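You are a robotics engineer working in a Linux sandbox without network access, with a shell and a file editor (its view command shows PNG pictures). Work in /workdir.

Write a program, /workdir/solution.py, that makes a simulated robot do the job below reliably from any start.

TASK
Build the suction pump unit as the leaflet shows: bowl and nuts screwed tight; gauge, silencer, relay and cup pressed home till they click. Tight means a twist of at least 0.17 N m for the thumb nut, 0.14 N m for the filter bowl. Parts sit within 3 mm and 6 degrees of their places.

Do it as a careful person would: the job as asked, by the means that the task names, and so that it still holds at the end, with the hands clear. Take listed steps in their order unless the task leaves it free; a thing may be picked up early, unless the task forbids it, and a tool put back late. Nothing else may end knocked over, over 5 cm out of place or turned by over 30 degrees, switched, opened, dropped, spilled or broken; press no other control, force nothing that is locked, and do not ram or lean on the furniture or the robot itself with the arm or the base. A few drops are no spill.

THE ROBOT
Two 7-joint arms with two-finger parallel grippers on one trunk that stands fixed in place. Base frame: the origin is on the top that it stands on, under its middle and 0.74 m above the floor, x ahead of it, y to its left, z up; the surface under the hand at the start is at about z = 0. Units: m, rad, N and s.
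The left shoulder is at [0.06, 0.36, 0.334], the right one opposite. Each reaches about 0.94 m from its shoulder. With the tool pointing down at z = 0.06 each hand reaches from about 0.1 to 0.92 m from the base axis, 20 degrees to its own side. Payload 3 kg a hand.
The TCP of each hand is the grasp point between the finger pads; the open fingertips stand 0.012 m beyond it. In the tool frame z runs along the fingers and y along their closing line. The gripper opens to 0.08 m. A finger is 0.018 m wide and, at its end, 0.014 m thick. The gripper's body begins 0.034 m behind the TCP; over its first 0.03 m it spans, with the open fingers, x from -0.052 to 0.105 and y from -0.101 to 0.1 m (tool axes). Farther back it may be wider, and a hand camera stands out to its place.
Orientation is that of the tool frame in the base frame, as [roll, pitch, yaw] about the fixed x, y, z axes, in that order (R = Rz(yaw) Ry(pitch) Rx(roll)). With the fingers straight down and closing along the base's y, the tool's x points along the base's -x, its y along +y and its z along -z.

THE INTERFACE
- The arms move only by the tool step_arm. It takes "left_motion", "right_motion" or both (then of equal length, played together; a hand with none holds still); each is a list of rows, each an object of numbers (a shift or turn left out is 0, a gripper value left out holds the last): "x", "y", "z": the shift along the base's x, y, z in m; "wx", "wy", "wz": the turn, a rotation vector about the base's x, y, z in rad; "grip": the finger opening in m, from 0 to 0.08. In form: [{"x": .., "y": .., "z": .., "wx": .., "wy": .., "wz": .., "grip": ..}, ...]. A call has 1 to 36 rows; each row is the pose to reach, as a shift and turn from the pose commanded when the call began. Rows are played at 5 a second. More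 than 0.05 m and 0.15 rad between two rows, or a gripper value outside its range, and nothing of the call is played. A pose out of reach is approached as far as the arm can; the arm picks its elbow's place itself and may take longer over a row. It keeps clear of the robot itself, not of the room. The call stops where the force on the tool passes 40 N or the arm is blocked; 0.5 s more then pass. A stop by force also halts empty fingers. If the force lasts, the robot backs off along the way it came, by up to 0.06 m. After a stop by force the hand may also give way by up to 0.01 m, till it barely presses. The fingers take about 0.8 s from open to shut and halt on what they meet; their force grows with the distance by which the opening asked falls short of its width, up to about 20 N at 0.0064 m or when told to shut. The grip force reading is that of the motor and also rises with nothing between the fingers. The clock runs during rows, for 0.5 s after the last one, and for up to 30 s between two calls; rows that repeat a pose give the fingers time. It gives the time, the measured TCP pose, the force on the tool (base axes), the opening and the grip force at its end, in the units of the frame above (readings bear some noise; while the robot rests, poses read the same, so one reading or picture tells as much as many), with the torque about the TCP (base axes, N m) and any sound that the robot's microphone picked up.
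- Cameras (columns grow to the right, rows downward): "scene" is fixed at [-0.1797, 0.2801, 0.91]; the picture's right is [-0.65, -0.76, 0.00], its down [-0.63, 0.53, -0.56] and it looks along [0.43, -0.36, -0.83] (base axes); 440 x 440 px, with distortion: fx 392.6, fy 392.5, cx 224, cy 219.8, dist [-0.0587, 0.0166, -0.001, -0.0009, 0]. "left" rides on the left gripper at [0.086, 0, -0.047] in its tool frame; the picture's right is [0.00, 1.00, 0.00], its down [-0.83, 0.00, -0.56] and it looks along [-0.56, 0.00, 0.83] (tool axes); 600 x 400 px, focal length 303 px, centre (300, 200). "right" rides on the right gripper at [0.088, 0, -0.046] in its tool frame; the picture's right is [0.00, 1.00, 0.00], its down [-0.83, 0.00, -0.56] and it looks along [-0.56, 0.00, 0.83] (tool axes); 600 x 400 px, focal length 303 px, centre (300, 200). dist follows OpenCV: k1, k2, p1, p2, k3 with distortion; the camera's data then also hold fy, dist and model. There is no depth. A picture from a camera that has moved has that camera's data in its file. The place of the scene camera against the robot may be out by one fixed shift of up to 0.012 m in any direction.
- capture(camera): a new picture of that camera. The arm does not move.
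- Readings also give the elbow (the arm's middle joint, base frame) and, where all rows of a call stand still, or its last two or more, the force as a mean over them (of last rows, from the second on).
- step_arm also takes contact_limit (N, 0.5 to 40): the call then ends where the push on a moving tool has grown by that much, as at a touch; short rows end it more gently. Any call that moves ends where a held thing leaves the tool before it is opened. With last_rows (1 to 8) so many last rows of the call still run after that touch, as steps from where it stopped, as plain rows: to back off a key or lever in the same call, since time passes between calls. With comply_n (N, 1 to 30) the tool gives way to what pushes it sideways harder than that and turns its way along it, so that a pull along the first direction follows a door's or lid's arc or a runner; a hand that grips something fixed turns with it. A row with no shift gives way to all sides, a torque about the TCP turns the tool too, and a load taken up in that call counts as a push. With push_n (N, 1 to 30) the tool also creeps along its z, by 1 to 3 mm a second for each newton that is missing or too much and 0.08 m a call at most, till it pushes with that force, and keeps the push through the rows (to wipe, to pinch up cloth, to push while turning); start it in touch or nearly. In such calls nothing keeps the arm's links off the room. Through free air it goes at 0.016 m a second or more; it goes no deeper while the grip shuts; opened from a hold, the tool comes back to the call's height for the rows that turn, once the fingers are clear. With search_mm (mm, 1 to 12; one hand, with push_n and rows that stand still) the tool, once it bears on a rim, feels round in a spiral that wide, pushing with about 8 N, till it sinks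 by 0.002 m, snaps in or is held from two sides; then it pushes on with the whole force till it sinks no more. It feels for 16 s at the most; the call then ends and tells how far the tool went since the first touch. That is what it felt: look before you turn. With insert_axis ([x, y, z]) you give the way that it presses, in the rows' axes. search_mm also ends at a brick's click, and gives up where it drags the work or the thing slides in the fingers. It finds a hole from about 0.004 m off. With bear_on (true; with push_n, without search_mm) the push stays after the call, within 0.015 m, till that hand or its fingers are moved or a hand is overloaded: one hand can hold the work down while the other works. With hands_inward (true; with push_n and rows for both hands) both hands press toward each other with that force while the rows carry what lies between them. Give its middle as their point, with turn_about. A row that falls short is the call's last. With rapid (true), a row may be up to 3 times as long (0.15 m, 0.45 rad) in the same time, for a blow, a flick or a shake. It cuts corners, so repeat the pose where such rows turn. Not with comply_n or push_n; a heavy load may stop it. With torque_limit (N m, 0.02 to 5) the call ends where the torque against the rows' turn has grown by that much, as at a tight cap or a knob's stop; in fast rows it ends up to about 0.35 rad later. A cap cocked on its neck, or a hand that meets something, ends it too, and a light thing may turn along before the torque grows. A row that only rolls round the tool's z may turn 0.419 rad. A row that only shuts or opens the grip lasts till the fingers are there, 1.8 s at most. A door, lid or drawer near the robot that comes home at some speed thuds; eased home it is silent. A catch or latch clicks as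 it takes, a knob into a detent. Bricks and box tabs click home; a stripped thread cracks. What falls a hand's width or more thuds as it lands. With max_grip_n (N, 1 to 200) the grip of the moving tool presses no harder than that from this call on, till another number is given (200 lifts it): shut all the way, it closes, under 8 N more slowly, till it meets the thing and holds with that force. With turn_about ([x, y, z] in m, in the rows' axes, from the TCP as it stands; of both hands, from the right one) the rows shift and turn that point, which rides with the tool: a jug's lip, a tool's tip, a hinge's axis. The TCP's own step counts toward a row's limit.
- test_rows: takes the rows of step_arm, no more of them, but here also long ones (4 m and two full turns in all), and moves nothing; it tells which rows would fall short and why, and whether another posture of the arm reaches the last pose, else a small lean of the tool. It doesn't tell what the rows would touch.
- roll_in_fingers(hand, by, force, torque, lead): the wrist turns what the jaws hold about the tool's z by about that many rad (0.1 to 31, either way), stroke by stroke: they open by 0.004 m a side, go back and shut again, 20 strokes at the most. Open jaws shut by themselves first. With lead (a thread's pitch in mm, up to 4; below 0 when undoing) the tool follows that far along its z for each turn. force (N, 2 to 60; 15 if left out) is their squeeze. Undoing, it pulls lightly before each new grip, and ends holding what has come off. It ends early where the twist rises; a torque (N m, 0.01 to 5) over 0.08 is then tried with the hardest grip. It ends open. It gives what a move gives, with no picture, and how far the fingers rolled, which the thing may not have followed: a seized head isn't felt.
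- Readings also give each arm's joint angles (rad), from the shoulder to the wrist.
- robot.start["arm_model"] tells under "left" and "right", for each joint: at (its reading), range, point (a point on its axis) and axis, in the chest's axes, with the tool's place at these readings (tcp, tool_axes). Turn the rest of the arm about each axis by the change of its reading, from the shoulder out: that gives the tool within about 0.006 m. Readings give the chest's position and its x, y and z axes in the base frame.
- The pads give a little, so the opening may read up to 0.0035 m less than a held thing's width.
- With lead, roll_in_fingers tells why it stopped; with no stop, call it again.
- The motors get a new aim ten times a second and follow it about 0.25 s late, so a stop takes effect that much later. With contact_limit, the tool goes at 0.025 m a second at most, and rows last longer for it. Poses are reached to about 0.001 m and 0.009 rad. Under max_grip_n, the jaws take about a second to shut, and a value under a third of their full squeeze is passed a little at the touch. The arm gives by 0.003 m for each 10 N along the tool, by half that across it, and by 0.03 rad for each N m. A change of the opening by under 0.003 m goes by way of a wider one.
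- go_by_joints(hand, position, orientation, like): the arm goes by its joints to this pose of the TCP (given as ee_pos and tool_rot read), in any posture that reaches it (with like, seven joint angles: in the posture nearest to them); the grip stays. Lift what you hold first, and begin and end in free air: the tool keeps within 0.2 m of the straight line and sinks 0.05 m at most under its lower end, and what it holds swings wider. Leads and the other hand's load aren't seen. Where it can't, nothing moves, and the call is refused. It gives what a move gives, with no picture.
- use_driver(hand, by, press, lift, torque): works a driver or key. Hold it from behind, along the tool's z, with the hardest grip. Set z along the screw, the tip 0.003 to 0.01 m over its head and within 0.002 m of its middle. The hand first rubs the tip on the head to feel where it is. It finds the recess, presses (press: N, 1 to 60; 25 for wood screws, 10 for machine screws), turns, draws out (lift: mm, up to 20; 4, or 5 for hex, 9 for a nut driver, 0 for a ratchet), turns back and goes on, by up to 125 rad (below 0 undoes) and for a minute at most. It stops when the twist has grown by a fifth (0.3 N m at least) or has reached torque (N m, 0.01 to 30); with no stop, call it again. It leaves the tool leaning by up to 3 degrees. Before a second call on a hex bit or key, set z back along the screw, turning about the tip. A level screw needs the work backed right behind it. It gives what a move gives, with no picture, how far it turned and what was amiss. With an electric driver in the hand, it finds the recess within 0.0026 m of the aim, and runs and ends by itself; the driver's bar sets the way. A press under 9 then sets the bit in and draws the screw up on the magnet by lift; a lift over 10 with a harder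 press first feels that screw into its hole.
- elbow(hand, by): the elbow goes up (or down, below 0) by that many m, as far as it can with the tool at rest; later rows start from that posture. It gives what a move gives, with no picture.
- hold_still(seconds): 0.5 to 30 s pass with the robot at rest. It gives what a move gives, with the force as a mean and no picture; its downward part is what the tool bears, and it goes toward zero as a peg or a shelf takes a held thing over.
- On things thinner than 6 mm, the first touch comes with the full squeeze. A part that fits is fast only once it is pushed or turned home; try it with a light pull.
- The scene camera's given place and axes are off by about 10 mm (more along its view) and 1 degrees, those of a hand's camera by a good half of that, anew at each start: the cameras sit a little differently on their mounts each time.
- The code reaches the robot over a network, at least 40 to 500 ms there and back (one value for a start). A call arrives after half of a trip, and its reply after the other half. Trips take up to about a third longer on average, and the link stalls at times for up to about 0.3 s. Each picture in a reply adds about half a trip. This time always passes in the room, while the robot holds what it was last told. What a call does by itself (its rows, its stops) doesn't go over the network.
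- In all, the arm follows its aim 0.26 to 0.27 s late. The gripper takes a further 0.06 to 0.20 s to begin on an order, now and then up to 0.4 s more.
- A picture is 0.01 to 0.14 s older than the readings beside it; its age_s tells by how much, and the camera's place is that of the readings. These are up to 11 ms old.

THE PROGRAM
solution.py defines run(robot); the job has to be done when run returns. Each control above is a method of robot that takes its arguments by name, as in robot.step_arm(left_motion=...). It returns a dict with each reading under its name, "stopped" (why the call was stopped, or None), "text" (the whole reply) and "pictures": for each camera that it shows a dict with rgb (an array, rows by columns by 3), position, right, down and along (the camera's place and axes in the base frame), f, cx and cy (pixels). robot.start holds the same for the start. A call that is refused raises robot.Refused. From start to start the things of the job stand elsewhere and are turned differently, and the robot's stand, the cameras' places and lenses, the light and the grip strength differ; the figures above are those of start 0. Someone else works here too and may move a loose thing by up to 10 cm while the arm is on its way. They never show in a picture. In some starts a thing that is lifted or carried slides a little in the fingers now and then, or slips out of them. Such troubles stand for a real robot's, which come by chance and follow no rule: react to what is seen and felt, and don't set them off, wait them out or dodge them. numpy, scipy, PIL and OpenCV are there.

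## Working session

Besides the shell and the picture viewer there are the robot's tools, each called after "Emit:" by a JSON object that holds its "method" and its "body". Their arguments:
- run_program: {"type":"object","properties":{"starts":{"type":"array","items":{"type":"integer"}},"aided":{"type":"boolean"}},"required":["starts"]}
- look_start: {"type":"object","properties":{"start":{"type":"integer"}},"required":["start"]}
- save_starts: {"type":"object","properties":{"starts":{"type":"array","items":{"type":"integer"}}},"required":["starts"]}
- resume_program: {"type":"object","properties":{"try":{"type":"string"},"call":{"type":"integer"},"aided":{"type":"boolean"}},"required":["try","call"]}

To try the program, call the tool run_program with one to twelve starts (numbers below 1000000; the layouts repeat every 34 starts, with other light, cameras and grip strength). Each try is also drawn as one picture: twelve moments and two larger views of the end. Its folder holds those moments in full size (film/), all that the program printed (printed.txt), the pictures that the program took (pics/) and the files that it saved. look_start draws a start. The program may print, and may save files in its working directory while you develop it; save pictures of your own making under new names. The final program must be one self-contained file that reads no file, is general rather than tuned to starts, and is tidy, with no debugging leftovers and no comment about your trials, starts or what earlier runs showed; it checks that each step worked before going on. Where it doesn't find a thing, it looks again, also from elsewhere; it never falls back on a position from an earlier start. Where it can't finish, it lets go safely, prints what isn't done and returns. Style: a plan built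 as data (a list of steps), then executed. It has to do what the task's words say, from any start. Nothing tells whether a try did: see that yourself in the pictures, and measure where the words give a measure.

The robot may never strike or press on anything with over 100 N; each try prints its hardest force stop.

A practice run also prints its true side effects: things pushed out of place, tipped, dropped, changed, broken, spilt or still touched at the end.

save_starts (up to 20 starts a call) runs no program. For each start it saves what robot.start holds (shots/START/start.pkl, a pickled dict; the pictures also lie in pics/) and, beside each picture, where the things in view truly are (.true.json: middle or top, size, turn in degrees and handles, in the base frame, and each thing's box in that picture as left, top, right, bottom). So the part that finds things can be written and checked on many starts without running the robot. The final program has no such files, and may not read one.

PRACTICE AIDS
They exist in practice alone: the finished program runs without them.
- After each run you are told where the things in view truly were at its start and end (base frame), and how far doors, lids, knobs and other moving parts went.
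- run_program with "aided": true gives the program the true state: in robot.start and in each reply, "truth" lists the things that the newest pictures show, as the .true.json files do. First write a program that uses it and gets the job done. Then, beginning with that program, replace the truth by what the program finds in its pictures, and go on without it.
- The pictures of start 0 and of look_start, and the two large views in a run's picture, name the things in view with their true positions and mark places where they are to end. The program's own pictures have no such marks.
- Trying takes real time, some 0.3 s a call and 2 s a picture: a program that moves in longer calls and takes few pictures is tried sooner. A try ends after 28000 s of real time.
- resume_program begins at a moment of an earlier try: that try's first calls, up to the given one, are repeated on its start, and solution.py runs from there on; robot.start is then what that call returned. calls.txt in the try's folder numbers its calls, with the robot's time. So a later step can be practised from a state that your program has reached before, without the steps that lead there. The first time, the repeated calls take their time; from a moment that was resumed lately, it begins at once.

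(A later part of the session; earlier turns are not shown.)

```bash
cd /workdir && cat src/a_geometry.py src/b_shapes.py
```

```text
"""Builds the suction pump unit with two arms.

The hand cameras find the work by fitting shape models to the edges and colours in their pictures.
Every move is checked against a model of the room, and every step of PLAN is checked before the next.
Lengths are in metres, except in the shape tables, which are in millimetres.
"""
from collections import Counter
from dataclasses import dataclass, field
from functools import cache, cached_property, lru_cache, partial
from itertools import product
from operator import attrgetter, itemgetter

import cv2
import numpy as np
from scipy.spatial import cKDTree
from scipy.spatial.transform import Rotation

MM = 0.001
QUARTER = np.pi / 2
UP = np.array([0.0, 0.0, 1.0])
DOWN = np.diag([-1.0, 1.0, -1.0])
inv = np.linalg.inv
first = itemgetter(0)


class Trouble(Exception):
    """Something that was tried did not work."""


# ---------------------------------------------------------------- poses

def norm(v):
    return np.sqrt(np.einsum('...i,...i', v, v))


def unit(v):
    v = np.asarray(v, float)
    return v / np.maximum(norm(v), 1e-12)[..., None]


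def turn(axis, angle):
    """Rotation about the x, y or z axis (0, 1, 2), for one angle or an array of angles."""
    angle = np.asarray(angle, float)
    i, j = (axis + 1) % 3, (axis + 2) % 3
    m = np.zeros(angle.shape + (3, 3))
    m[..., axis, axis] = 1
    m[..., i, i] = m[..., j, j] = np.cos(angle)
    m[..., j, i] = np.sin(angle)
    m[..., i, j] = -m[..., j, i]
    return m


def frame(rot=np.eye(3), pos=(0, 0, 0)):
    """Homogeneous poses from rotations and positions."""
    rot, pos = np.asarray(rot, float), np.asarray(pos, float)
    m = np.zeros(np.broadcast_shapes(rot.shape[:-2], pos.shape[:-1]) + (4, 4))
    m[..., :3, :3], m[..., :3, 3], m[..., 3, 3] = rot, pos, 1
    return m


def shift(*pos):
    return frame(pos=pos[0] if len(pos) == 1 else pos)


def spin(angle):
    return frame(turn(2, angle))


def apply(pose, points):
    """Points carried by one pose, or by each of an array of poses."""
    origin = pose[..., None, :3, 3] if pose.ndim > 2 else pose[:3, 3]
    return np.asarray(points) @ np.swapaxes(pose[..., :3, :3], -1, -2) + origin


def rotvec(rot):
    return Rotation.from_matrix(rot).as_rotvec()


def rotmat(vec):
    return Rotation.from_rotvec(vec).as_matrix()


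def euler(pose):
    """Roll, pitch and yaw about the fixed axes."""
    yaw = np.arctan2(pose[1, 0], pose[0, 0])
    rest = turn(2, -yaw) @ pose[:3, :3]
    return [float(np.arctan2(-rest[1, 2], rest[1, 1])), float(np.arctan2(-rest[2, 0], rest[0, 0])), float(yaw)]


def angle_between(a, b):
    return np.arccos(np.clip((unit(a) * unit(b)).sum(-1), -1, 1))


def about(point, rot):
    """A rotation, or an array of them, about a point."""
    return frame(rot, point) @ shift(-np.asarray(point))


def lattice(*axes):
    return np.array(list(product(*axes)), float)


def ticks(reach, step):
    return np.arange(-round(reach / step), round(reach / step) + 1) * step


def swing(a, b):
    """The shortest rotation that takes direction a to direction b."""
    axis = np.cross(a, b)
    if norm(axis) < 1e-9:
        axis = np.cross(a, [0.6, 0.8, 0.0])
    return rotmat(unit(axis) * angle_between(a, b))


def between(a, b, t):
    """Poses at the fractions t of the straight way from pose a to pose b."""
    t = np.asarray(t, float)[:, None]
    rot = rotmat(t * rotvec(b[:3, :3] @ a[:3, :3].T)) @ a[:3, :3]
    return frame(rot, a[:3, 3] + t * (b[:3, 3] - a[:3, 3]))


def spread(weights, count):
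    """Evenly spaced marks along pieces of these lengths: each mark's piece and its fraction of that piece."""
    ends = np.cumsum(weights)
    marks = (np.arange(count) + 0.5) * ends[-1] / count
    which = np.searchsorted(ends, marks)
    return which, (1 - (ends[which] - marks) / weights[which])[:, None]


# ---------------------------------------------------------------- shapes

@dataclass
class Solid:
    """A convex piece between a lower and an upper ring of corners.

    Smooth sides show as edges only in outline. Its lower and upper rim are each 'sharp', 'soft' like that, or 'joined'.
    """
    lower: np.ndarray
    upper: np.ndarray
    paint: str
    smooth: bool = False
    rims: str = 'sharp sharp'


def rod(radius, z0, z1, paint='grey', at=(0, 0), flare=None, sides=None, phase=0.0, rims='sharp sharp'):
    """An upright cylinder, a cone that flares to another radius, or a prism with so many sides."""
    n = sides or int(np.clip(2 * round(0.8 * radius), 12, 28))
    t = phase + 2 * np.pi * np.arange(n) / n
    ring = np.c_[np.cos(t), np.sin(t)] * (1 if sides else 1 + (np.pi / n) ** 2 / 3)
    lower = np.c_[ring * radius + at, np.full(n, z0)]
    upper = np.c_[ring * (flare or radius) + at, np.full(n, z1)]
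    return Solid(lower * MM, upper * MM, paint, not sides, rims)


def slab(x0, x1, y0, y1, z0, z1, paint='grey'):
    ring = np.array([[x0, y0], [x1, y0], [x1, y1], [x0, y1]], float)
    return Solid(np.c_[ring, np.full(4, z0)] * MM, np.c_[ring, np.full(4, z1)] * MM, paint)


def block(width, depth, z0, z1, paint, at=(0, 0)):
    return slab(at[0] - width / 2, at[0] + width / 2, at[1] - depth / 2, at[1] + depth / 2, z0, z1, paint)


def mouth(radius, z, at=(0, 0), paint='hole'):
    """The opening of a hole, drawn as a thin disc on the face."""
    return rod(radius, z - 0.03, z + 0.03, paint, at)


class Shape:
    """A rigid body made of convex solids, with its edges, its faces and points on its surface."""

    def __init__(self, *solids, spacing=0.004):
        self.solids = solids
        self.planes, self.bounds = [], []
        edges, skin, normals, paints = [], [], [], []
        for k, s in enumerate(solids):
            n = len(s.lower)
            low, high = np.roll(s.lower, -1, 0), np.roll(s.upper, -1, 0)
            sides = unit(np.cross(low - s.lower, s.upper - s.lower))
            ends = unit([np.cross(s.lower[2] - s.lower[0], s.lower[1] - s.lower[0]),
                         np.cross(s.upper[1] - s.upper[0], s.upper[2] - s.upper[0])])
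            faces = np.vstack([sides, ends])
            anchors = np.vstack([s.lower, s.lower[0], s.upper[0]])
            self.planes.append(np.c_[faces, -(faces * anchors).sum(1)].astype(np.float32))
            corners = np.vstack([s.lower, s.upper])
            self.bounds.append((corners.mean(0), norm(corners - corners.mean(0)).max()))
            for i in range(n):
                edges.append((s.lower[i], s.upper[i], sides[i - 1], sides[i], s.smooth, k))
                edges += [(tail[i], head[i], end, sides[i], rim == 'soft', k) for tail, head, end, rim in zip(
                    (s.lower, s.upper), (low, high), ends, s.rims.split()) if rim != 'joined']
                for *quad, normal in ((s.lower[i], low[i], s.upper[i], high[i], sides[i]),
                                      (s.lower[i], low[i], s.lower.mean(0), s.lower.mean(0), ends[0]),
                                      (s.upper[i], high[i], s.upper.mean(0), s.upper.mean(0), ends[1])):
                    points = self._patch(*quad, spacing)
                    skin.append(points)
                    normals += [normal] * len(points)
                    paints += [s.paint] * len(points)
        self.tail, self.head, self.face_a, self.face_b, self.smooth, self.owner = map(np.array, zip(*edges))
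        skin = np.vstack(skin)
        outer = self.distance(skin) > -1e-5
        self.skin, self.normals, self.paints = skin[outer], np.array(normals)[outer], np.array(paints)[outer]
        self.corners = np.vstack([np.vstack([s.lower, s.upper]) for s in solids])
        rims = [a + np.linspace(0, 1, int(norm(b - a) / spacing) + 2)[1:-1, None] * (b - a)
                for a, b in zip(self.tail, self.head)]
        cloud = np.vstack([self.corners, self.skin] + rims)
        self.cloud = cloud[np.unique(np.rint(cloud * 4 / spacing), axis=0, return_index=True)[1]]
        self.middle = (self.corners.min(0) + self.corners.max(0)) / 2
        self.radius = norm(self.corners - self.middle).max()

    @staticmethod
    def _patch(a, b, c, d, spacing):
        rows = max(1, round(norm(c + d - a - b) / 2 / spacing))
        points = []
        for v in (np.arange(rows) + 0.5) / rows:
            left, right = a + v * (c - a), b + v * (d - b)
            count = max(1, round(norm(right - left) / spacing))
            points.append(left + ((np.arange(count) + 0.5) / count)[:, None] * (right - left))
        return np.vstack(points)

    def centre_of(self, paint):
        """The middle of the faces of one paint, or of the whole surface if it has none."""
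        return np.average(self.skin, 0, (self.paints == paint) + 1e-6)

    def edges_from(self, eye):
        """The edges that face an eye: sharp ones, and the outlines of round faces."""
        a, b = (((eye - self.tail) * face).sum(1) > 0 for face in (self.face_a, self.face_b))
        return np.flatnonzero(np.where(self.smooth, a != b, a | b))

    def distance(self, points):
        """Distance of points from the body: below zero inside, never more than the true one outside."""
        flat = points.reshape(-1, 3).T.astype(np.float32)
        nearest = [(planes[:, :3] @ flat + planes[:, 3:]).max(0) for planes in self.planes]
        return np.min(nearest, 0).reshape(points.shape[:-1])

    def hides(self, eyes, points, slack=0.0004):
        """Whether the body lies between each point and its eye."""
        rays = eyes - points
        length = norm(rays)
        rays, points = (rays / length[:, None]).astype(np.float32), points.astype(np.float32)
        hidden = np.zeros(len(points), bool)
        for (centre, radius), planes in zip(self.bounds, self.planes):
            offset = centre - points
            miss = (offset * offset).sum(1) - np.maximum((offset * rays).sum(1), 0) ** 2
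            near = np.flatnonzero((miss < radius ** 2) & ~hidden)
            if len(near):
                rate = planes[:, :3] @ rays[near].T
                cut = -(planes[:, :3] @ points[near].T + planes[:, 3:] + 2e-5) / np.where(rate == 0, 1e-9, rate)
                enter = np.where(rate < 0, cut, slack).max(0).clip(slack)
                hidden[near] = enter < np.minimum(np.where(rate >= 0, cut, 9).min(0), length[near])
        return hidden


@dataclass(eq=False)
class Thing:
    """A shape at a pose."""
    name: str
    shape: Shape
    pose: np.ndarray = field(default_factory=frame)

    @property
    def centre(self):
        return apply(self.pose, self.shape.middle)

    @property
    def axis(self):
        return self.pose[:3, 2]

    @property
    def bottom(self):
        return apply(self.pose, self.shape.corners)[:, 2].min()

    def cloud(self):
        return apply(self.pose, self.shape.cloud)

    def distance(self, points):
        return self.shape.distance(apply(inv(self.pose), points))

    def hides(self, eyes, points):
        back = inv(self.pose)
        return self.shape.hides(apply(back, eyes), apply(back, points))

    def at(self, pose):
        return Thing(self.name, self.shape, pose)


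# ---------------------------------------------------------------- the kit

def corner_guides(at, inner, thick, length, z0, z1):
    a, b, c = inner, inner + thick, inner + thick - length
    return [slab(*sorted((at[0] + sx * x0, at[0] + sx * b)), *sorted((at[1] + sy * y0, at[1] + sy * b)), z0, z1, 'dark')
            for sx, sy in product((-1, 1), (-1, 1)) for x0, y0 in ((a, c), (c, a))]


NEST, STUD_A, STUD_B, VENT, SOCKET = (-50, 42), (-100, 42), (0, 42), (52, 42), (97.4, 42)
BARB, PORT, FILTER, VALVE = (-98, -42), (-45, -42), (24, -42), (92, -42)
HEX = np.pi / 6
CHASSIS = Shape(
    block(240, 150, 0, 8, 'slate'), slab(-115.7, 115.7, -64, -20, 8, 25.5, 'steel'),
    rod(8.9, 25.5, 33.3, 'blue', PORT), mouth(4.5, 33.3, PORT),
    rod(12.8, 25.5, 32.5, 'steel', FILTER), rod(3.4, 32.5, 48, 'brass', FILTER),
    block(29.6, 29.6, 25.5, 36.6, 'brass', VALVE), rod(4.4, 36.6, 65.7, 'steel', VALVE),
    rod(2.9, 65.7, 81.5, 'steel', VALVE),
    rod(8, 25.5, 33.2, 'brass', BARB, sides=6, phase=HEX), rod(2.9, 33.2, 42, 'brass', BARB),
    rod(9, 8, 27.3, 'brass', VENT, sides=6, phase=HEX), rod(7, 27.3, 31.6, 'blue', VENT), mouth(3.3, 31.6, VENT),
    *[s for at in (STUD_A, STUD_B) for s in (rod(5.8, 8, 45.9, 'brass', at, sides=6, phase=HEX),
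                                             rod(2.9, 45.9, 63.3, 'steel', at))],
    *corner_guides(NEST, 21.3, 3.6, 12.7, 8, 27),
    block(35.3, 35.3, 8, 14, 'dark', SOCKET), *corner_guides(SOCKET, 14.7, 2.95, 13.3, 14, 24.2))
LARGE_BOARD = Shape(block(200, 250, 0, 8, 'wood'), *[block(8, 52, 8, 20, 'wood', (x, 85)) for x in (-34, 34)])
SMALL_BOARD = Shape(block(149.6, 229.6, 0, 8, 'wood'), rod(2.5, 8, 16, 'wood', (40, -76)),
                    *[s for x, r in ((-38, 4.7), (40, 3.7)) for s in (rod(r + 6, 8, 28.3, 'wood', (x, 72)), mouth(r, 28.3, (x, 72)))])
PANEL = Shape(slab(0, 100, 0, 460, 0, 12, 'wood'), slab(1, 74, 17, 83, 12, 62, 'steel'), slab(1, 74, 107, 173, 12, 62, 'steel'),
              slab(1, 72, 195, 455, 12, 66, 'hole'), rod(19, 62, 78, 'dark', (50, 50)),
              rod(15.5, 62, 104, 'amber', (50, 140), rims='sharp soft'), spacing=0.008)


def on_leaflet(corners, paint, below=-0.1, above=0.1):
    """A patch of the leaflet's sloping face, from its corners across and up that face."""
    ring = np.array(corners, float)
    face = frame(turn(0, np.radians(57)), (0, -107, 0))
    return Solid(*[apply(face, np.c_[ring, np.full(len(ring), z)]) * MM for z in (below, above)], paint)


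def printed(u0, u1, v0, v1, paint='any', *heights):
    return on_leaflet([(u0, v0), (u1, v0), (u1, v1), (u0, v1)], paint, *heights)


LEAFLET = Shape(printed(-250, 250, 0, 368, 'grey', -2, 0), printed(86, 212, 45, 92, 'hole'), printed(86, 212, 15, 44),
                on_leaflet([(-98, 37), (19, 15), (37, 57), (-75, 80)], 'hole'),
                *[printed(-242, 242, v - 0.8, v + 0.8) for v in (8, 109, 211)],
                *[printed(u - 0.8, u + 0.8, *v) for u, *v in (
                    (-242, 8, 312), (-121, 8, 312), (0, 109, 312), (60.5, 8, 109), (121, 109, 312), (242, 8, 312))],
                spacing=0.008)
LEAFLET_STAND = Shape(Solid(slab(-254, 254, -109, 112, 0, 0).lower, slab(-254, 254, 92, 112, 0, 312).upper, 'grey'),
                      spacing=1)


@dataclass(eq=False)
class Kind:
    """A kind of part.

    marks: the paints that it is spotted by, each with the least and the greatest radius of its patch.
    holds: where the fingers may close on it, the best first: height, width and, if any, spin in degrees.
    tilts: the tilts of its axis that it may be found at, in degrees.
    sides: how many turns about its axis look alike; 0 if it is round.
    flips: whether its two ends are alike.
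    perch: how far above the boards it is kept.
    """
    shape: Shape
    marks: dict
    holds: list
    tilts: tuple = (0, 25, 50, 70, 90, 110, 180)
    sides: int = 0
    flips: bool = False
    perch: float = 0


KINDS = {
    'rubber pad': Kind(
        Shape(block(39.6, 39.6, 0, 12, 'red')), {'red': (5, 26)}, [(8.5, 39.6)], (0, 20, 45, 90), 4, True),
    'vacuum pump': Kind(
        Shape(block(39.8, 39.8, 0, 21.4, 'grey'), rod(13.9, 21.4, 54, 'steel', rims='sharp soft'),
              rod(11.8, 54, 56.6, 'dark', rims='sharp soft'), rod(3.4, 56.6, 59.5, 'dark', rims='sharp soft')),
        {'dark': (3, 15)}, [(43, 27.8), (43, 27.8, 30), (43, 27.8, 60), (10, 39.8)], (0, 15, 90, 110), 4),
    'clamp plate': Kind(
        Shape(block(123.8, 45.6, 0, 5, 'blue'),
              *[mouth(radius, z, (x, 0), 'any') for radius, x in ((15, 0), (4.1, 50), (4.1, -50)) for z in (0, 5)]),
        {'blue': (8, 26)}, [(2.5, 45.6)], (0,), 2, True, 16),
    'thumb nut': Kind(
        Shape(rod(6.6, 0, 4.2, 'brass'), rod(11.6, 4.2, 13, 'brass'), mouth(3.2, 0), mouth(3.2, 13), spacing=0.003),
        {'brass': (3.5, 16)}, [(10, 23.2)], (0, 20, 40, 65, 90, 120, 150, 180)),
    'valve coil': Kind(
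        Shape(rod(13.9, 0, 30, 'dark'), mouth(5, 0), mouth(5, 30)),
        {'dark': (9, 22)}, [(19, 27.8), (25, 27.8), (6, 27.8)], (0, 20, 70, 90), flips=True),
    'filter element': Kind(
        Shape(rod(9.4, 0, 30, 'cream'), mouth(4.5, 0, paint='any'), mouth(4.5, 30, paint='any')),
        {'white': (2, 12)}, [(19, 18.8), (25, 18.8), (6, 18.8)], (0, 20, 70, 90), flips=True),
    'filter bowl': Kind(
        Shape(rod(17.8, 0, 11, 'dark'), rod(17.5, 11, 44, 'glass', rims='sharp soft'),
              rod(17.5, 44, 47.6, 'glass', flare=14.4, rims='joined soft')),
        {'glass': (7, 22)}, [(34, 35), (22, 35), (9, 35.5)], (0, 15, 75, 90, 105, 180)),
    'vacuum gauge': Kind(
        Shape(rod(2.4, 0, 2, 'brass', flare=3.7, rims='soft joined'), rod(3.7, 2, 16.1, 'brass', rims='joined joined'),
              rod(7.5, 16.1, 24.4, 'brass', rims='soft joined'), rod(20.7, 24.4, 40.3, 'dark', rims='soft soft'),
              mouth(19.1, 40.9, paint='dial')),
        {'dark': (4, 24), 'white': (7, 22)}, [(33, 41.6), (5, 7.4)], (0, 20, 38, 55, 72, 90, 160, 180)),
    'bronze silencer': Kind(
        Shape(rod(1.3, 0, 2.1, 'brass', flare=2.8, rims='soft joined'), rod(2.8, 2.1, 16, 'brass', rims='joined sharp'),
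              rod(7.8, 16, 40, 'bronze', rims='sharp joined'), rod(7.8, 40, 44, 'bronze', flare=4.9, rims='joined soft'), spacing=0.003),
        {'bronze': (4, 11)}, [(30, 15.6), (36, 15.6), (19, 15.6), (14, 15.6)], (0, 60, 75, 90, 105, 180)),
    'relay': Kind(
        Shape(block(25.4, 25.4, 0, 31.6, 'orange')),
        {'orange': (7, 22)}, [(21, 25.4), (26, 25.4), (6, 25.4)], (0, 20, 45, 70, 90), 4, True),
    'suction cup': Kind(
        Shape(rod(7.4, 0, 12.7, 'sky', rims='sharp soft'), rod(7.4, 12.7, 17, 'sky', flare=11.9, rims='joined sharp'),
              rod(11.9, 17, 20.5, 'sky', flare=7.3, rims='joined sharp'), rod(7.3, 20.5, 28, 'sky', flare=13.5, rims='joined sharp'), spacing=0.003),
        {'sky': (4, 16)}, [(24, 27), (3, 14.8)], (0, 25, 55, 72, 90, 160, 180))}
```

```bash
cd /workdir && cat src/c_arms.py src/e_body.py
```

```text
# ---------------------------------------------------------------- the arms' geometry

HANDS = ('right', 'left')
OTHER = {'left': 'right', 'right': 'left'}
BASES = {'left': np.array([0.06, 0.36, 0.0]), 'right': np.array([0.06, -0.36, 0.0])}
LINKS = [frame(turn(0, twist * QUARTER), (a, 0, 0)) @ shift(0, 0, d) for twist, a, d in (
    (0, 0, 0.334), (-1, 0, 0), (1, 0, 0.316), (1, 0.0825, 0), (-1, -0.0825, 0.384), (1, 0, 0), (1, 0.088, 0))]
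TOOL = frame(turn(2, np.pi), (0, 0, 0.207))
# Joint angle = reading * sign + offset.
JOINT_SIGNS = {'left': np.array([-1, 1, -1, -1, -1, -1, -1]), 'right': np.array([1, 1, 1, -1, 1, -1, 1])}
JOINT_OFFSETS = np.array([0, 0, 0, 0, 0, np.pi, 0])

# Balls that cover each link: link, x, y, z, radius.
BALLS = np.array([
    (0, 0, -75, 0, 57), (0, 0, -20, 0, 60), (0, 0, -15, -70, 62), (0, 0, 0, -120, 60), (0, 0, 0, -170, 60),
    (1, 0, 0, 20, 60), (1, 0, 0, 75, 57), (1, 0, -70, 20, 62), (1, 0, -120, 0, 60), (1, 0, -170, 0, 58),
    (2, 0, 0, -100, 60), (2, 20, 10, -55, 60), (2, 82, 60, 0, 55), (2, 70, 25, -10, 58),
    (3, 0, 0, 20, 57), (3, 0, 0, 60, 55), (3, -50, 40, 20, 60), (3, -82, 95, 0, 60),
    (4, 0, 0, -230, 60), (4, 0, 30, -190, 52), (4, 0, 70, -140, 37), (4, 0, 80, -100, 36), (4, 0, 85, -55, 40),
    (4, 0, 80, 0, 52), (4, 0, 35, 0, 52),
    (5, 0, 0, 5, 52), (5, 45, 10, 0, 52), (5, 88, 40, 0, 50), (5, 88, -15, 0, 48),
    (6, 0, 0, 75, 48), (6, 0, 65, 82, 27), (6, 0, -65, 88, 20)], float)
BALL_LINKS, BALL_CENTRES, BALL_RADII = BALLS[:, 0].astype(int), BALLS[:, 1:4] * MM, BALLS[:, 4] * MM
HAND_BALLS = np.array([(0, y, -64, 42) for y in (-75, -25, 25, 75)] + [
    (92, 0, -54, 26), (50, 0, -75, 22), (-35, 0, -63, 32), (0, 35, -10, 32), (0, -35, -10, 32)]) * MM
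# The hand as boxes in the tool frame: x0, x1, y0, y1, z0, z1. A finger's y counts from its pad.
PALM_BOXES = [(-23, 23, -102, 102, -100, -34), (-31, 31, -45, 45, -100, -70), (-52, -20, -19, 19, -83, -42),
              (73, 107, -15, 15, -72, -35), (20, 80, -7, 7, -95, -58)]
FINGER_BOXES = [(-9, 9, 0, 14, -5, 12), (-9, 9, 4, 18, -11, -5), (-10, 10, 9, 22, -18, -11), (-10.5, 10.5, 10, 26, -34, -18)]
WRIST_BOXES = [(-44, 44, -44, 44, -215, -100), (-28, 28, -92, -40, -150, -98), (-20, 20, 40, 85, -135, -100)]
POLE = Thing('pole', Shape(
    Solid(rod(22, 100, 100, at=(-14, 0), sides=8).lower, rod(30, 900, 900, at=(-155, 0), sides=8).lower, 'dark'),
    slab(-210, -70, -90, 90, 780, 1100, 'dark'), rod(54, 0, 45, 'grey', (-8, 0), sides=12),
    rod(48, 45, 80, 'dark', (-8, 0), sides=8), slab(-125, 64, -30, 30, 72, 110, 'dark'), spacing=1))
FEET = Thing('feet', Shape(*[s for y in (-360, 360) for s in (
    rod(80, 0, 140, 'white', (58, y), flare=62, sides=12),
    slab(-96, 58, y - 96, y + 96, 0, 20), slab(-75, 58, y - 82, y + 82, 20, 95))], spacing=1))
# The robot's controls keep these balls of a hand (x, y, z, radius) off a line through each foot.
GUARDS = np.array([(0, y, -53, 153) for y in (-48, 0, 48)] + [(94, 0, -71, 115), (-55, 0, -56, 106)]) * MM
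FOOT_LINES = np.vstack([np.linspace((-0.054, 0, 0.047), (0.005, 0, 0.124), 8) + base for base in BASES.values()])
RESTS = {hand: np.array([[swivel, -0.6, 0, -2.0, 0, 1.5, 0], [swivel, -0.5, 0, -2.2, 0, 1.7, 0]])
         for hand, swivel in (('left', 0.6), ('right', 0.0))}


def forward(hand, q):
    """The poses of the seven links and of the tool, for one posture or an array of postures."""
    q = np.asarray(q, float)
    pose, poses = shift(BASES[hand]), []
    for k, link in enumerate(LINKS):
        pose = pose @ link @ spin(q[..., k])
        poses.append(pose)
    return np.stack(poses + [pose @ TOOL], -3)


def inverse(hand, pose, q7):
    """The two postures that reach a tool pose for each angle of the last joint; NaN where there is none."""
    wrist = pose @ inv(TOOL) @ spin(-q7) @ inv(LINKS[6])
    to_shoulder = BASES[hand] + LINKS[0][:3, 3] - wrist[..., :3, 3]
    offset, upper, fore = LINKS[3][0, 3], -LINKS[2][1, 3], LINKS[4][1, 3]
    a, b = np.hypot(upper, offset), np.hypot(fore, offset)
    with np.errstate(invalid='ignore'):
        q4 = (np.arccos((a * a + b * b - norm(to_shoulder) ** 2) / (2 * a * b))
              + np.arctan2(upper, offset) + np.arctan2(fore, offset) - 2 * np.pi)
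        in4 = turn(2, -q4) @ [-offset, -upper, 0] - [-offset, fore, 0]
        in6 = np.einsum('...ji,...j->...i', wrist[..., :3, :3], to_shoulder)
        spread = np.arccos(in4[..., 1] / norm(in6[..., :2]))
    postures = []
    for side in (1, -1):
        q6 = (np.arctan2(in6[..., 0], in6[..., 1]) + side * spread + 1) % (2 * np.pi) - 1
        r5 = wrist[..., :3, :3] @ turn(2, -q6) @ turn(0, -QUARTER)
        in5 = np.einsum('...ji,...j->...i', r5, to_shoulder) * np.sign(in4[..., :1])
        q5 = np.arctan2(-in5[..., 1], in5[..., 0])
        r3 = r5 @ turn(2, -q5) @ turn(0, QUARTER) @ turn(2, -q4) @ turn(0, -QUARTER)
        for lean in (1, -1):
            q1 = np.arctan2(lean * r3[..., 1, 2], lean * r3[..., 0, 2])
            q2 = lean * np.arccos(np.clip(r3[..., 2, 2], -1, 1))
            q3 = np.arctan2(lean * r3[..., 2, 1], -lean * r3[..., 2, 0])
            postures.append(np.stack([q1, q2, q3, q4, q5, q6, q7 + 0 * q1], -1))
    return np.stack(postures, -2)


def follow(hand, q, poses):
    """The postures along a row of tool poses when the joints move as little as they can."""
    q, postures = np.array(q, float), []
    for pose in poses:
        for _ in range(3):
            links = forward(hand, q)
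            axes, tool = links[:7, :3, 2], links[7]
            jacobian = np.hstack([np.cross(axes, tool[:3, 3] - links[:7, :3, 3]), axes]).T
            miss = np.r_[pose[:3, 3] - tool[:3, 3], rotvec(pose[:3, :3] @ tool[:3, :3].T)]
            q = q + jacobian.T @ np.linalg.solve(jacobian @ jacobian.T + 1e-4 * np.eye(6), miss)
        postures.append(q if norm(miss[:3]) < 0.003 else q * np.nan)
    return np.array(postures)


def link_balls(links):
    carriers = links[..., BALL_LINKS, :, :]
    return np.einsum('...bij,bj->...bi', carriers[..., :3, :3], BALL_CENTRES) + carriers[..., :3, 3]


def hand_boxes(opening, fingers_only=False):
    boxes = [] if fingers_only else list(PALM_BOXES)
    half = opening / 2 / MM
    for x0, x1, y0, y1, z0, z1 in FINGER_BOXES:
        boxes += [(x0, x1, half + y0, half + y1, z0, z1), (x0, x1, -half - y1, -half - y0, z0, z1)]
    return np.array(boxes).reshape(-1, 3, 2) * MM


def box_points(boxes, spacing):
    """Points along the edges of boxes."""
    points = []
    for box in boxes:
        ticks = [np.linspace(low, high, int((high - low) / spacing) + 2) for low, high in box]
        grid = np.stack(np.meshgrid(*ticks), -1).reshape(-1, 3)
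        points.append(grid[(grid[:, :, None] == box).any(2).sum(1) >= 2])
    return np.vstack(points)


@cache
def hand_model(opening):
    boxes = hand_boxes(opening)
    return boxes, box_points(boxes, 0.03)


def box_distance(boxes, points):
    """Signed distance from points to the nearest of some boxes."""
    middles, halves = (a.astype(np.float32)[..., None] for a in (boxes.mean(2), np.diff(boxes)[..., 0] / 2))
    flat, nearest = np.ascontiguousarray(points.reshape(-1, 3).T, np.float32), []
    for at in range(0, flat.shape[1] + 1, 2000):
        beyond = np.abs(flat[:, at:at + 2000] - middles) - halves
        nearest.append((np.sqrt((np.maximum(beyond, 0) ** 2).sum(1)) + np.minimum(beyond.max(1), 0)).min(0))
    return np.hstack(nearest).reshape(points.shape[:-1])


def arm_balls(hand, q):
    """Centres and radii of balls that cover an arm with its hand."""
    links = forward(hand, q)
    return np.vstack([link_balls(links), apply(links[7], HAND_BALLS[:, :3])]), np.r_[BALL_RADII, HAND_BALLS[:, 3]]


class Space:
    """What one arm has to keep clear of: furniture, the things on the table, the other arm and itself.

    Gaps to the robot's own body are counted short, since its controls insist on more room there.
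    """

    def __init__(self, hand, limits, furniture, things, other_q, shunned=()):
        self.hand, self.limits, self.furniture, self.shunned = hand, limits, furniture, shunned
        self.points = np.vstack([t.cloud() for t in things] + [np.full((1, 3), 9.0)]).astype(np.float32)
        self.points = self.points[self.points[:, 2] > 0.002]
        cells = np.unique(np.rint(self.points[self.points[:, 2] > 0.015] / 0.01) @ [1e6, 1e3, 1], return_index=True)[1]
        self.tree = cKDTree(self.points[self.points[:, 2] > 0.015][cells])
        self.balls, self.radii = arm_balls(OTHER[hand], other_q)

    def hand_gap(self, poses, opening, load=None, reach=0.04):
        """The room round the hand, and round a load given as points in the tool frame, at each tool pose."""
        boxes, probes = hand_model(round(opening, 3))
        if load is not None:
            bounds = np.stack([load.min(0), load.max(0)], -1)[None]
            boxes, probes = np.vstack([boxes, bounds]), np.vstack([probes, box_points(bounds, 0.03)])
        probes, back = apply(poses, probes), inv(poses).astype(np.float32)
        low, high = probes.min(1) - reach, probes.max(1) + reach
        guard = (norm(apply(poses, GUARDS[:, :3])[:, :, None] - FOOT_LINES).min(2) - GUARDS[:, 3]).min(1)
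        gap = np.minimum(np.interp(guard, (-0.016, 0.008, 0.02), (-0.004, 0.008, 0.04)), probes[..., 2].min(1)).clip(None, reach)
        for thing in self.furniture + [POLE, FEET]:
            near = (gap > -0.008) & (thing.distance((low + high) / 2) < norm(high - low) / 2)
            if near.any():
                gap[near] = np.minimum(gap[near], thing.distance(probes[near]).min(1) - 0.002)
        near = (norm(self.balls - poses[:, None, :3, 3]) < 0.3).any(0)
        if near.any():
            gap = np.minimum(gap, (box_distance(boxes, apply(back, self.balls[near])) - self.radii[near]).min(1) - 0.025)
        live = np.flatnonzero((low[:, 2] < 0.1) & (gap > -min(reach, 0.008)))
        for part in np.array_split(live, len(live) // 24 + 1) if len(live) else ():
            near = self.points[((self.points > low[part].min(0)) & (self.points < high[part].max(0))).all(1)]
            x, y, z = local = np.swapaxes(back[part, :3, :3] @ near.T + back[part, :3, 3:], 0, 1)
            below = boxes[len(PALM_BOXES):, :, 1].max(0) + reach
            k, point = np.nonzero((z < reach - 0.034) | (z < below[2]) & (np.abs(y) < below[1])
                                  & (np.abs(x) < np.abs(boxes[len(PALM_BOXES):, 0]).max() + reach))
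            np.minimum.at(gap, part[k], box_distance(boxes, local[:, k, point].T))
        return gap

    def arm_gap(self, q):
        """The room round the arm's links in each posture."""
        links = forward(self.hand, q)
        balls = link_balls(links)
        free, far, near, inner = BALL_LINKS >= 2, BALL_LINKS >= 4, BALL_LINKS <= 1, BALL_LINKS <= 3
        gaps = [balls[:, free, 2] - BALL_RADII[free],
                self.tree.query(balls[:, far], distance_upper_bound=0.1)[0] - BALL_RADII[far] - 0.003,
                POLE.distance(balls[:, free]) - BALL_RADII[free],
                FEET.distance(balls[:, far]) - BALL_RADII[far] - 0.035,
                (norm(balls[:, :, None] - self.balls) - self.radii).min(2) - BALL_RADII - 0.01,
                (norm(balls[:, far, None] - balls[:, None, near]) - BALL_RADII[near]).min(2) - BALL_RADII[far] - 0.005,
                box_distance(hand_boxes(0.08), apply(inv(links[:, 7]), balls[:, inner])) - BALL_RADII[inner] - 0.015]
        return np.hstack(gaps + [t.distance(balls[:, free]) - BALL_RADII[free] for t in self.furniture]).min(1)

    def joint_room(self, q):
        return np.nan_to_num(np.minimum(q - self.limits[0], self.limits[1] - q), nan=-1).min(-1)

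    def strain(self, q):
        """How awkward each posture is: twisted, folded, stretched, near a joint's end or like one that was refused."""
        room = np.minimum(q - self.limits[0], self.limits[1] - q)
        tight = np.maximum(0, 1 - room / [0.4, 0.3, 0.4, 0.3, 0.4, 0.4, 0.4])
        twist = q ** 2 @ [0.03, 0, 0.3, 0, 0.15, 0, 0.01]
        refused = sum(5.0 * (np.abs(q - other).max(-1) < 0.3) for other in self.shunned)
        return twist + 2 * (tight ** 2).sum(-1) + 4 * np.maximum(0, q[..., 3] + 0.9) ** 2 + refused

    def stigma(self, poses):
        """The cost of each tool pose for being like one that led to trouble."""
        bad = forward(self.hand, np.reshape(self.shunned, (-1, 7)))[:, 7]
        apart = np.abs(poses[:, None] - bad)[..., :3, :] / [0.2, 0.2, 0.2, 0.015]
        return 4.0 * (apart.max((2, 3)) < 1).sum(1)

    def solutions(self, poses, step=0.1):
        """All postures within the joints' range that reach some tool poses, each with its pose's index."""
        q7 = np.arange(self.limits[0, 6] + 0.05, self.limits[1, 6] - 0.05, step)
        q = inverse(self.hand, poses[:, None], q7).reshape(len(poses), 4 * len(q7), 7)
        which, k = np.nonzero(self.joint_room(q) > 0.04)
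        return which, q[which, k]

    def choices(self, which, q, costs, margin=0.012):
        """The cheapest postures with the links in the clear, all unlike each other: cost, pose's index, posture."""
        costs, found, kept = costs + self.strain(q), [], []
        order = np.argsort(costs)[:min(2000, np.isfinite(costs).sum())]
        for at in range(0, len(order), 80):
            part = order[at:at + 80]
            found += [(costs[k] + 2 * max(0, 1 - gap / 0.05) ** 2, which[k], q[k])
                      for k, gap in zip(part, self.arm_gap(q[part])) if gap > margin]
            if len(found) > 40:
                break
        for choice in sorted(found, key=first):
            if all(np.abs(choice[2] - other[2]).max() > 0.22 for other in kept):
                kept.append(choice)
        return kept

    def roomier(self, q, opening, load):
        """A posture near q from which the hand can swing off safely: q itself, unless the hand is close to something."""
        poses = shift(0.025 * np.vstack([np.zeros(3), np.eye(3), -np.eye(3)[:2]])) @ forward(self.hand, q)[7]
        gaps = self.hand_gap(poses, opening, load)
        for k in np.argsort(-gaps) if gaps[0] < 0.012 else ():
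            aside = follow(self.hand, q, poses[[k]])
            if gaps[k] > gaps[0] + 0.004 and self.joint_room(aside[0]) > 0.05 and self.arm_gap(aside)[0] > 0.012:
                return aside[0]
        return q

    def route(self, start, goal, opening, load=None):
        """Postures to pass on the way from start to goal, the goal included; None where there is no way."""
        def slack(q):
            hand = self.hand_gap(forward(self.hand, q)[:, 7], opening, load)
            return np.minimum(hand - 0.03, self.arm_gap(q) - 0.02)

        ends = np.array([start, goal])
        allowed = np.minimum(slack(ends), 0) - 0.002

        def clear(a, b):
            q = np.linspace(a, b, int(np.abs(b - a).max() / 0.05) + 2)
            away = np.abs(q[:, None] - ends).max(2)
            need = np.minimum((allowed + 0.02 * np.maximum(away - 0.3, 0)).min(1), 0)
            return all((slack(q[k::4]) >= need[k::4]).all() for k in (2, 0, 1, 3) if len(q) > k)

        if clear(start, goal):
            return [goal]
        random = np.random.default_rng(0)
        trees = [[[start]], [[goal]]]
        lifted = [follow(self.hand, q, shift(np.outer([0.04, 0.08, 0.12], UP)) @ forward(self.hand, q)[7])[-1]
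                  for q in ends]
        for attempt in range(120):
            side = attempt % 2
            tree = trees[side]
            if attempt < 2:
                path, via = tree[0], lifted[side]
            else:
                path = tree[random.integers(len(tree))]
                via = path[-1] + random.uniform(0, 0.7) * (ends[1 - side] - path[-1]) + random.normal(0, 0.3, 7)
                via[1] -= 0.15
            if self.joint_room(via) < 0.08 or slack(via[None])[0] < 0 or not clear(path[-1], via):
                continue
            tree.append(path + [via])
            for far in sorted(trees[1 - side], key=lambda p: len(p) + norm(p[-1] - via))[:3]:
                if clear(via, far[-1]):
                    way = tree[-1] + far[::-1]
                    return (way[::-1] if side else way)[1:]
        return None


# ---------------------------------------------------------------- the robot

class Body:
    """The robot's controls and its latest readings."""

    def __init__(self, robot):
        self.robot, self.reading = robot, robot.start
        self.limits = {h: np.sort(np.array(robot.start['arm_model'][h]['range']).T * JOINT_SIGNS[h] + JOINT_OFFSETS, 0)
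                       for h in HANDS}

    def call(self, control, **arguments):
        try:
            reply = getattr(self.robot, control)(**arguments)
        except self.robot.Refused as refusal:
            raise Trouble(f'{control} was refused: {refusal}') from None
        if 'clock' in reply:
            self.reading = reply
        return reply

    def joints(self, hand):
        return np.array(self.reading[hand + '_joint angles']) * JOINT_SIGNS[hand] + JOINT_OFFSETS

    def pose(self, hand):
        rot = Rotation.from_euler('xyz', self.reading[hand + '_tool_rot']).as_matrix()
        return frame(rot, self.reading[hand + '_ee_pos'])

    def opening(self, hand):
        return self.reading[hand + '_opening']

    def heard_click(self):
        return any(sound in str(self.reading.get('heard')) for sound in ('click', 'snap'))

    def grip(self, hand, opening):
        self.call('step_arm', **{hand + '_motion': [{'grip': float(np.clip(opening, 0, 0.08))}]})

    def glide(self, hand, pose, pace=0.02, **options):
        """Moves the tool straight to a pose, by so many metres a row. Tells whether it got there without a stop."""
        start = self.pose(hand)
        way = np.r_[pose[:3, 3] - start[:3, 3], rotvec(pose[:3, :3] @ start[:3, :3].T)]
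        count = min(36, int(max(norm(way[:3]) / pace, norm(way[3:]) / 0.1)) + 1)
        rows = [dict(zip(('x', 'y', 'z', 'wx', 'wy', 'wz'), (way * (k + 1) / count).tolist())) for k in range(count)]
        reply = self.call('step_arm', **{hand + '_motion': rows}, **options)
        return not reply['stopped'] and norm(self.pose(hand)[:3, 3] - pose[:3, 3]) < 0.005

    def settle(self, hand, pose, point, axis):
        """Trims the tool's pose until a point that rides with it is in line with its goal along an axis."""
        for _ in range(4):
            if norm(np.cross(apply(self.pose(hand), point) - apply(pose, point), axis)) < 0.0003:
                return
            self.glide(hand, between(self.pose(hand), pose, [0.6])[0])

    def swing_to(self, hand, q):
        """Goes by the joints, in pieces short enough for the robot to keep to the way. Tells whether it agreed."""
        start = self.joints(hand)
        for pieces in range(1, 7):
            stops = np.linspace(start, q, 8 * pieces + 1)
            track = forward(hand, stops)[:, 7, :3, 3]
            legs = [track[8 * k:8 * k + 9] for k in range(pieces)]
            if all(norm(leg - np.linspace(leg[0], leg[-1], 9)).max() < 0.12
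                   and leg[:, 2].min() > leg[[0, -1], 2].min() - 0.03 for leg in legs):
                break
        for stop in stops[8::8]:
            pose = forward(hand, stop)[7]
            try:
                reply = self.call('go_by_joints', hand=hand, position=pose[:3, 3].tolist(), orientation=euler(pose),
                                  like=((stop - JOINT_OFFSETS) * JOINT_SIGNS[hand]).tolist())
            except Trouble:
                return False
            if reply['stopped']:
                raise Trouble(reply['stopped'])
        return True
```

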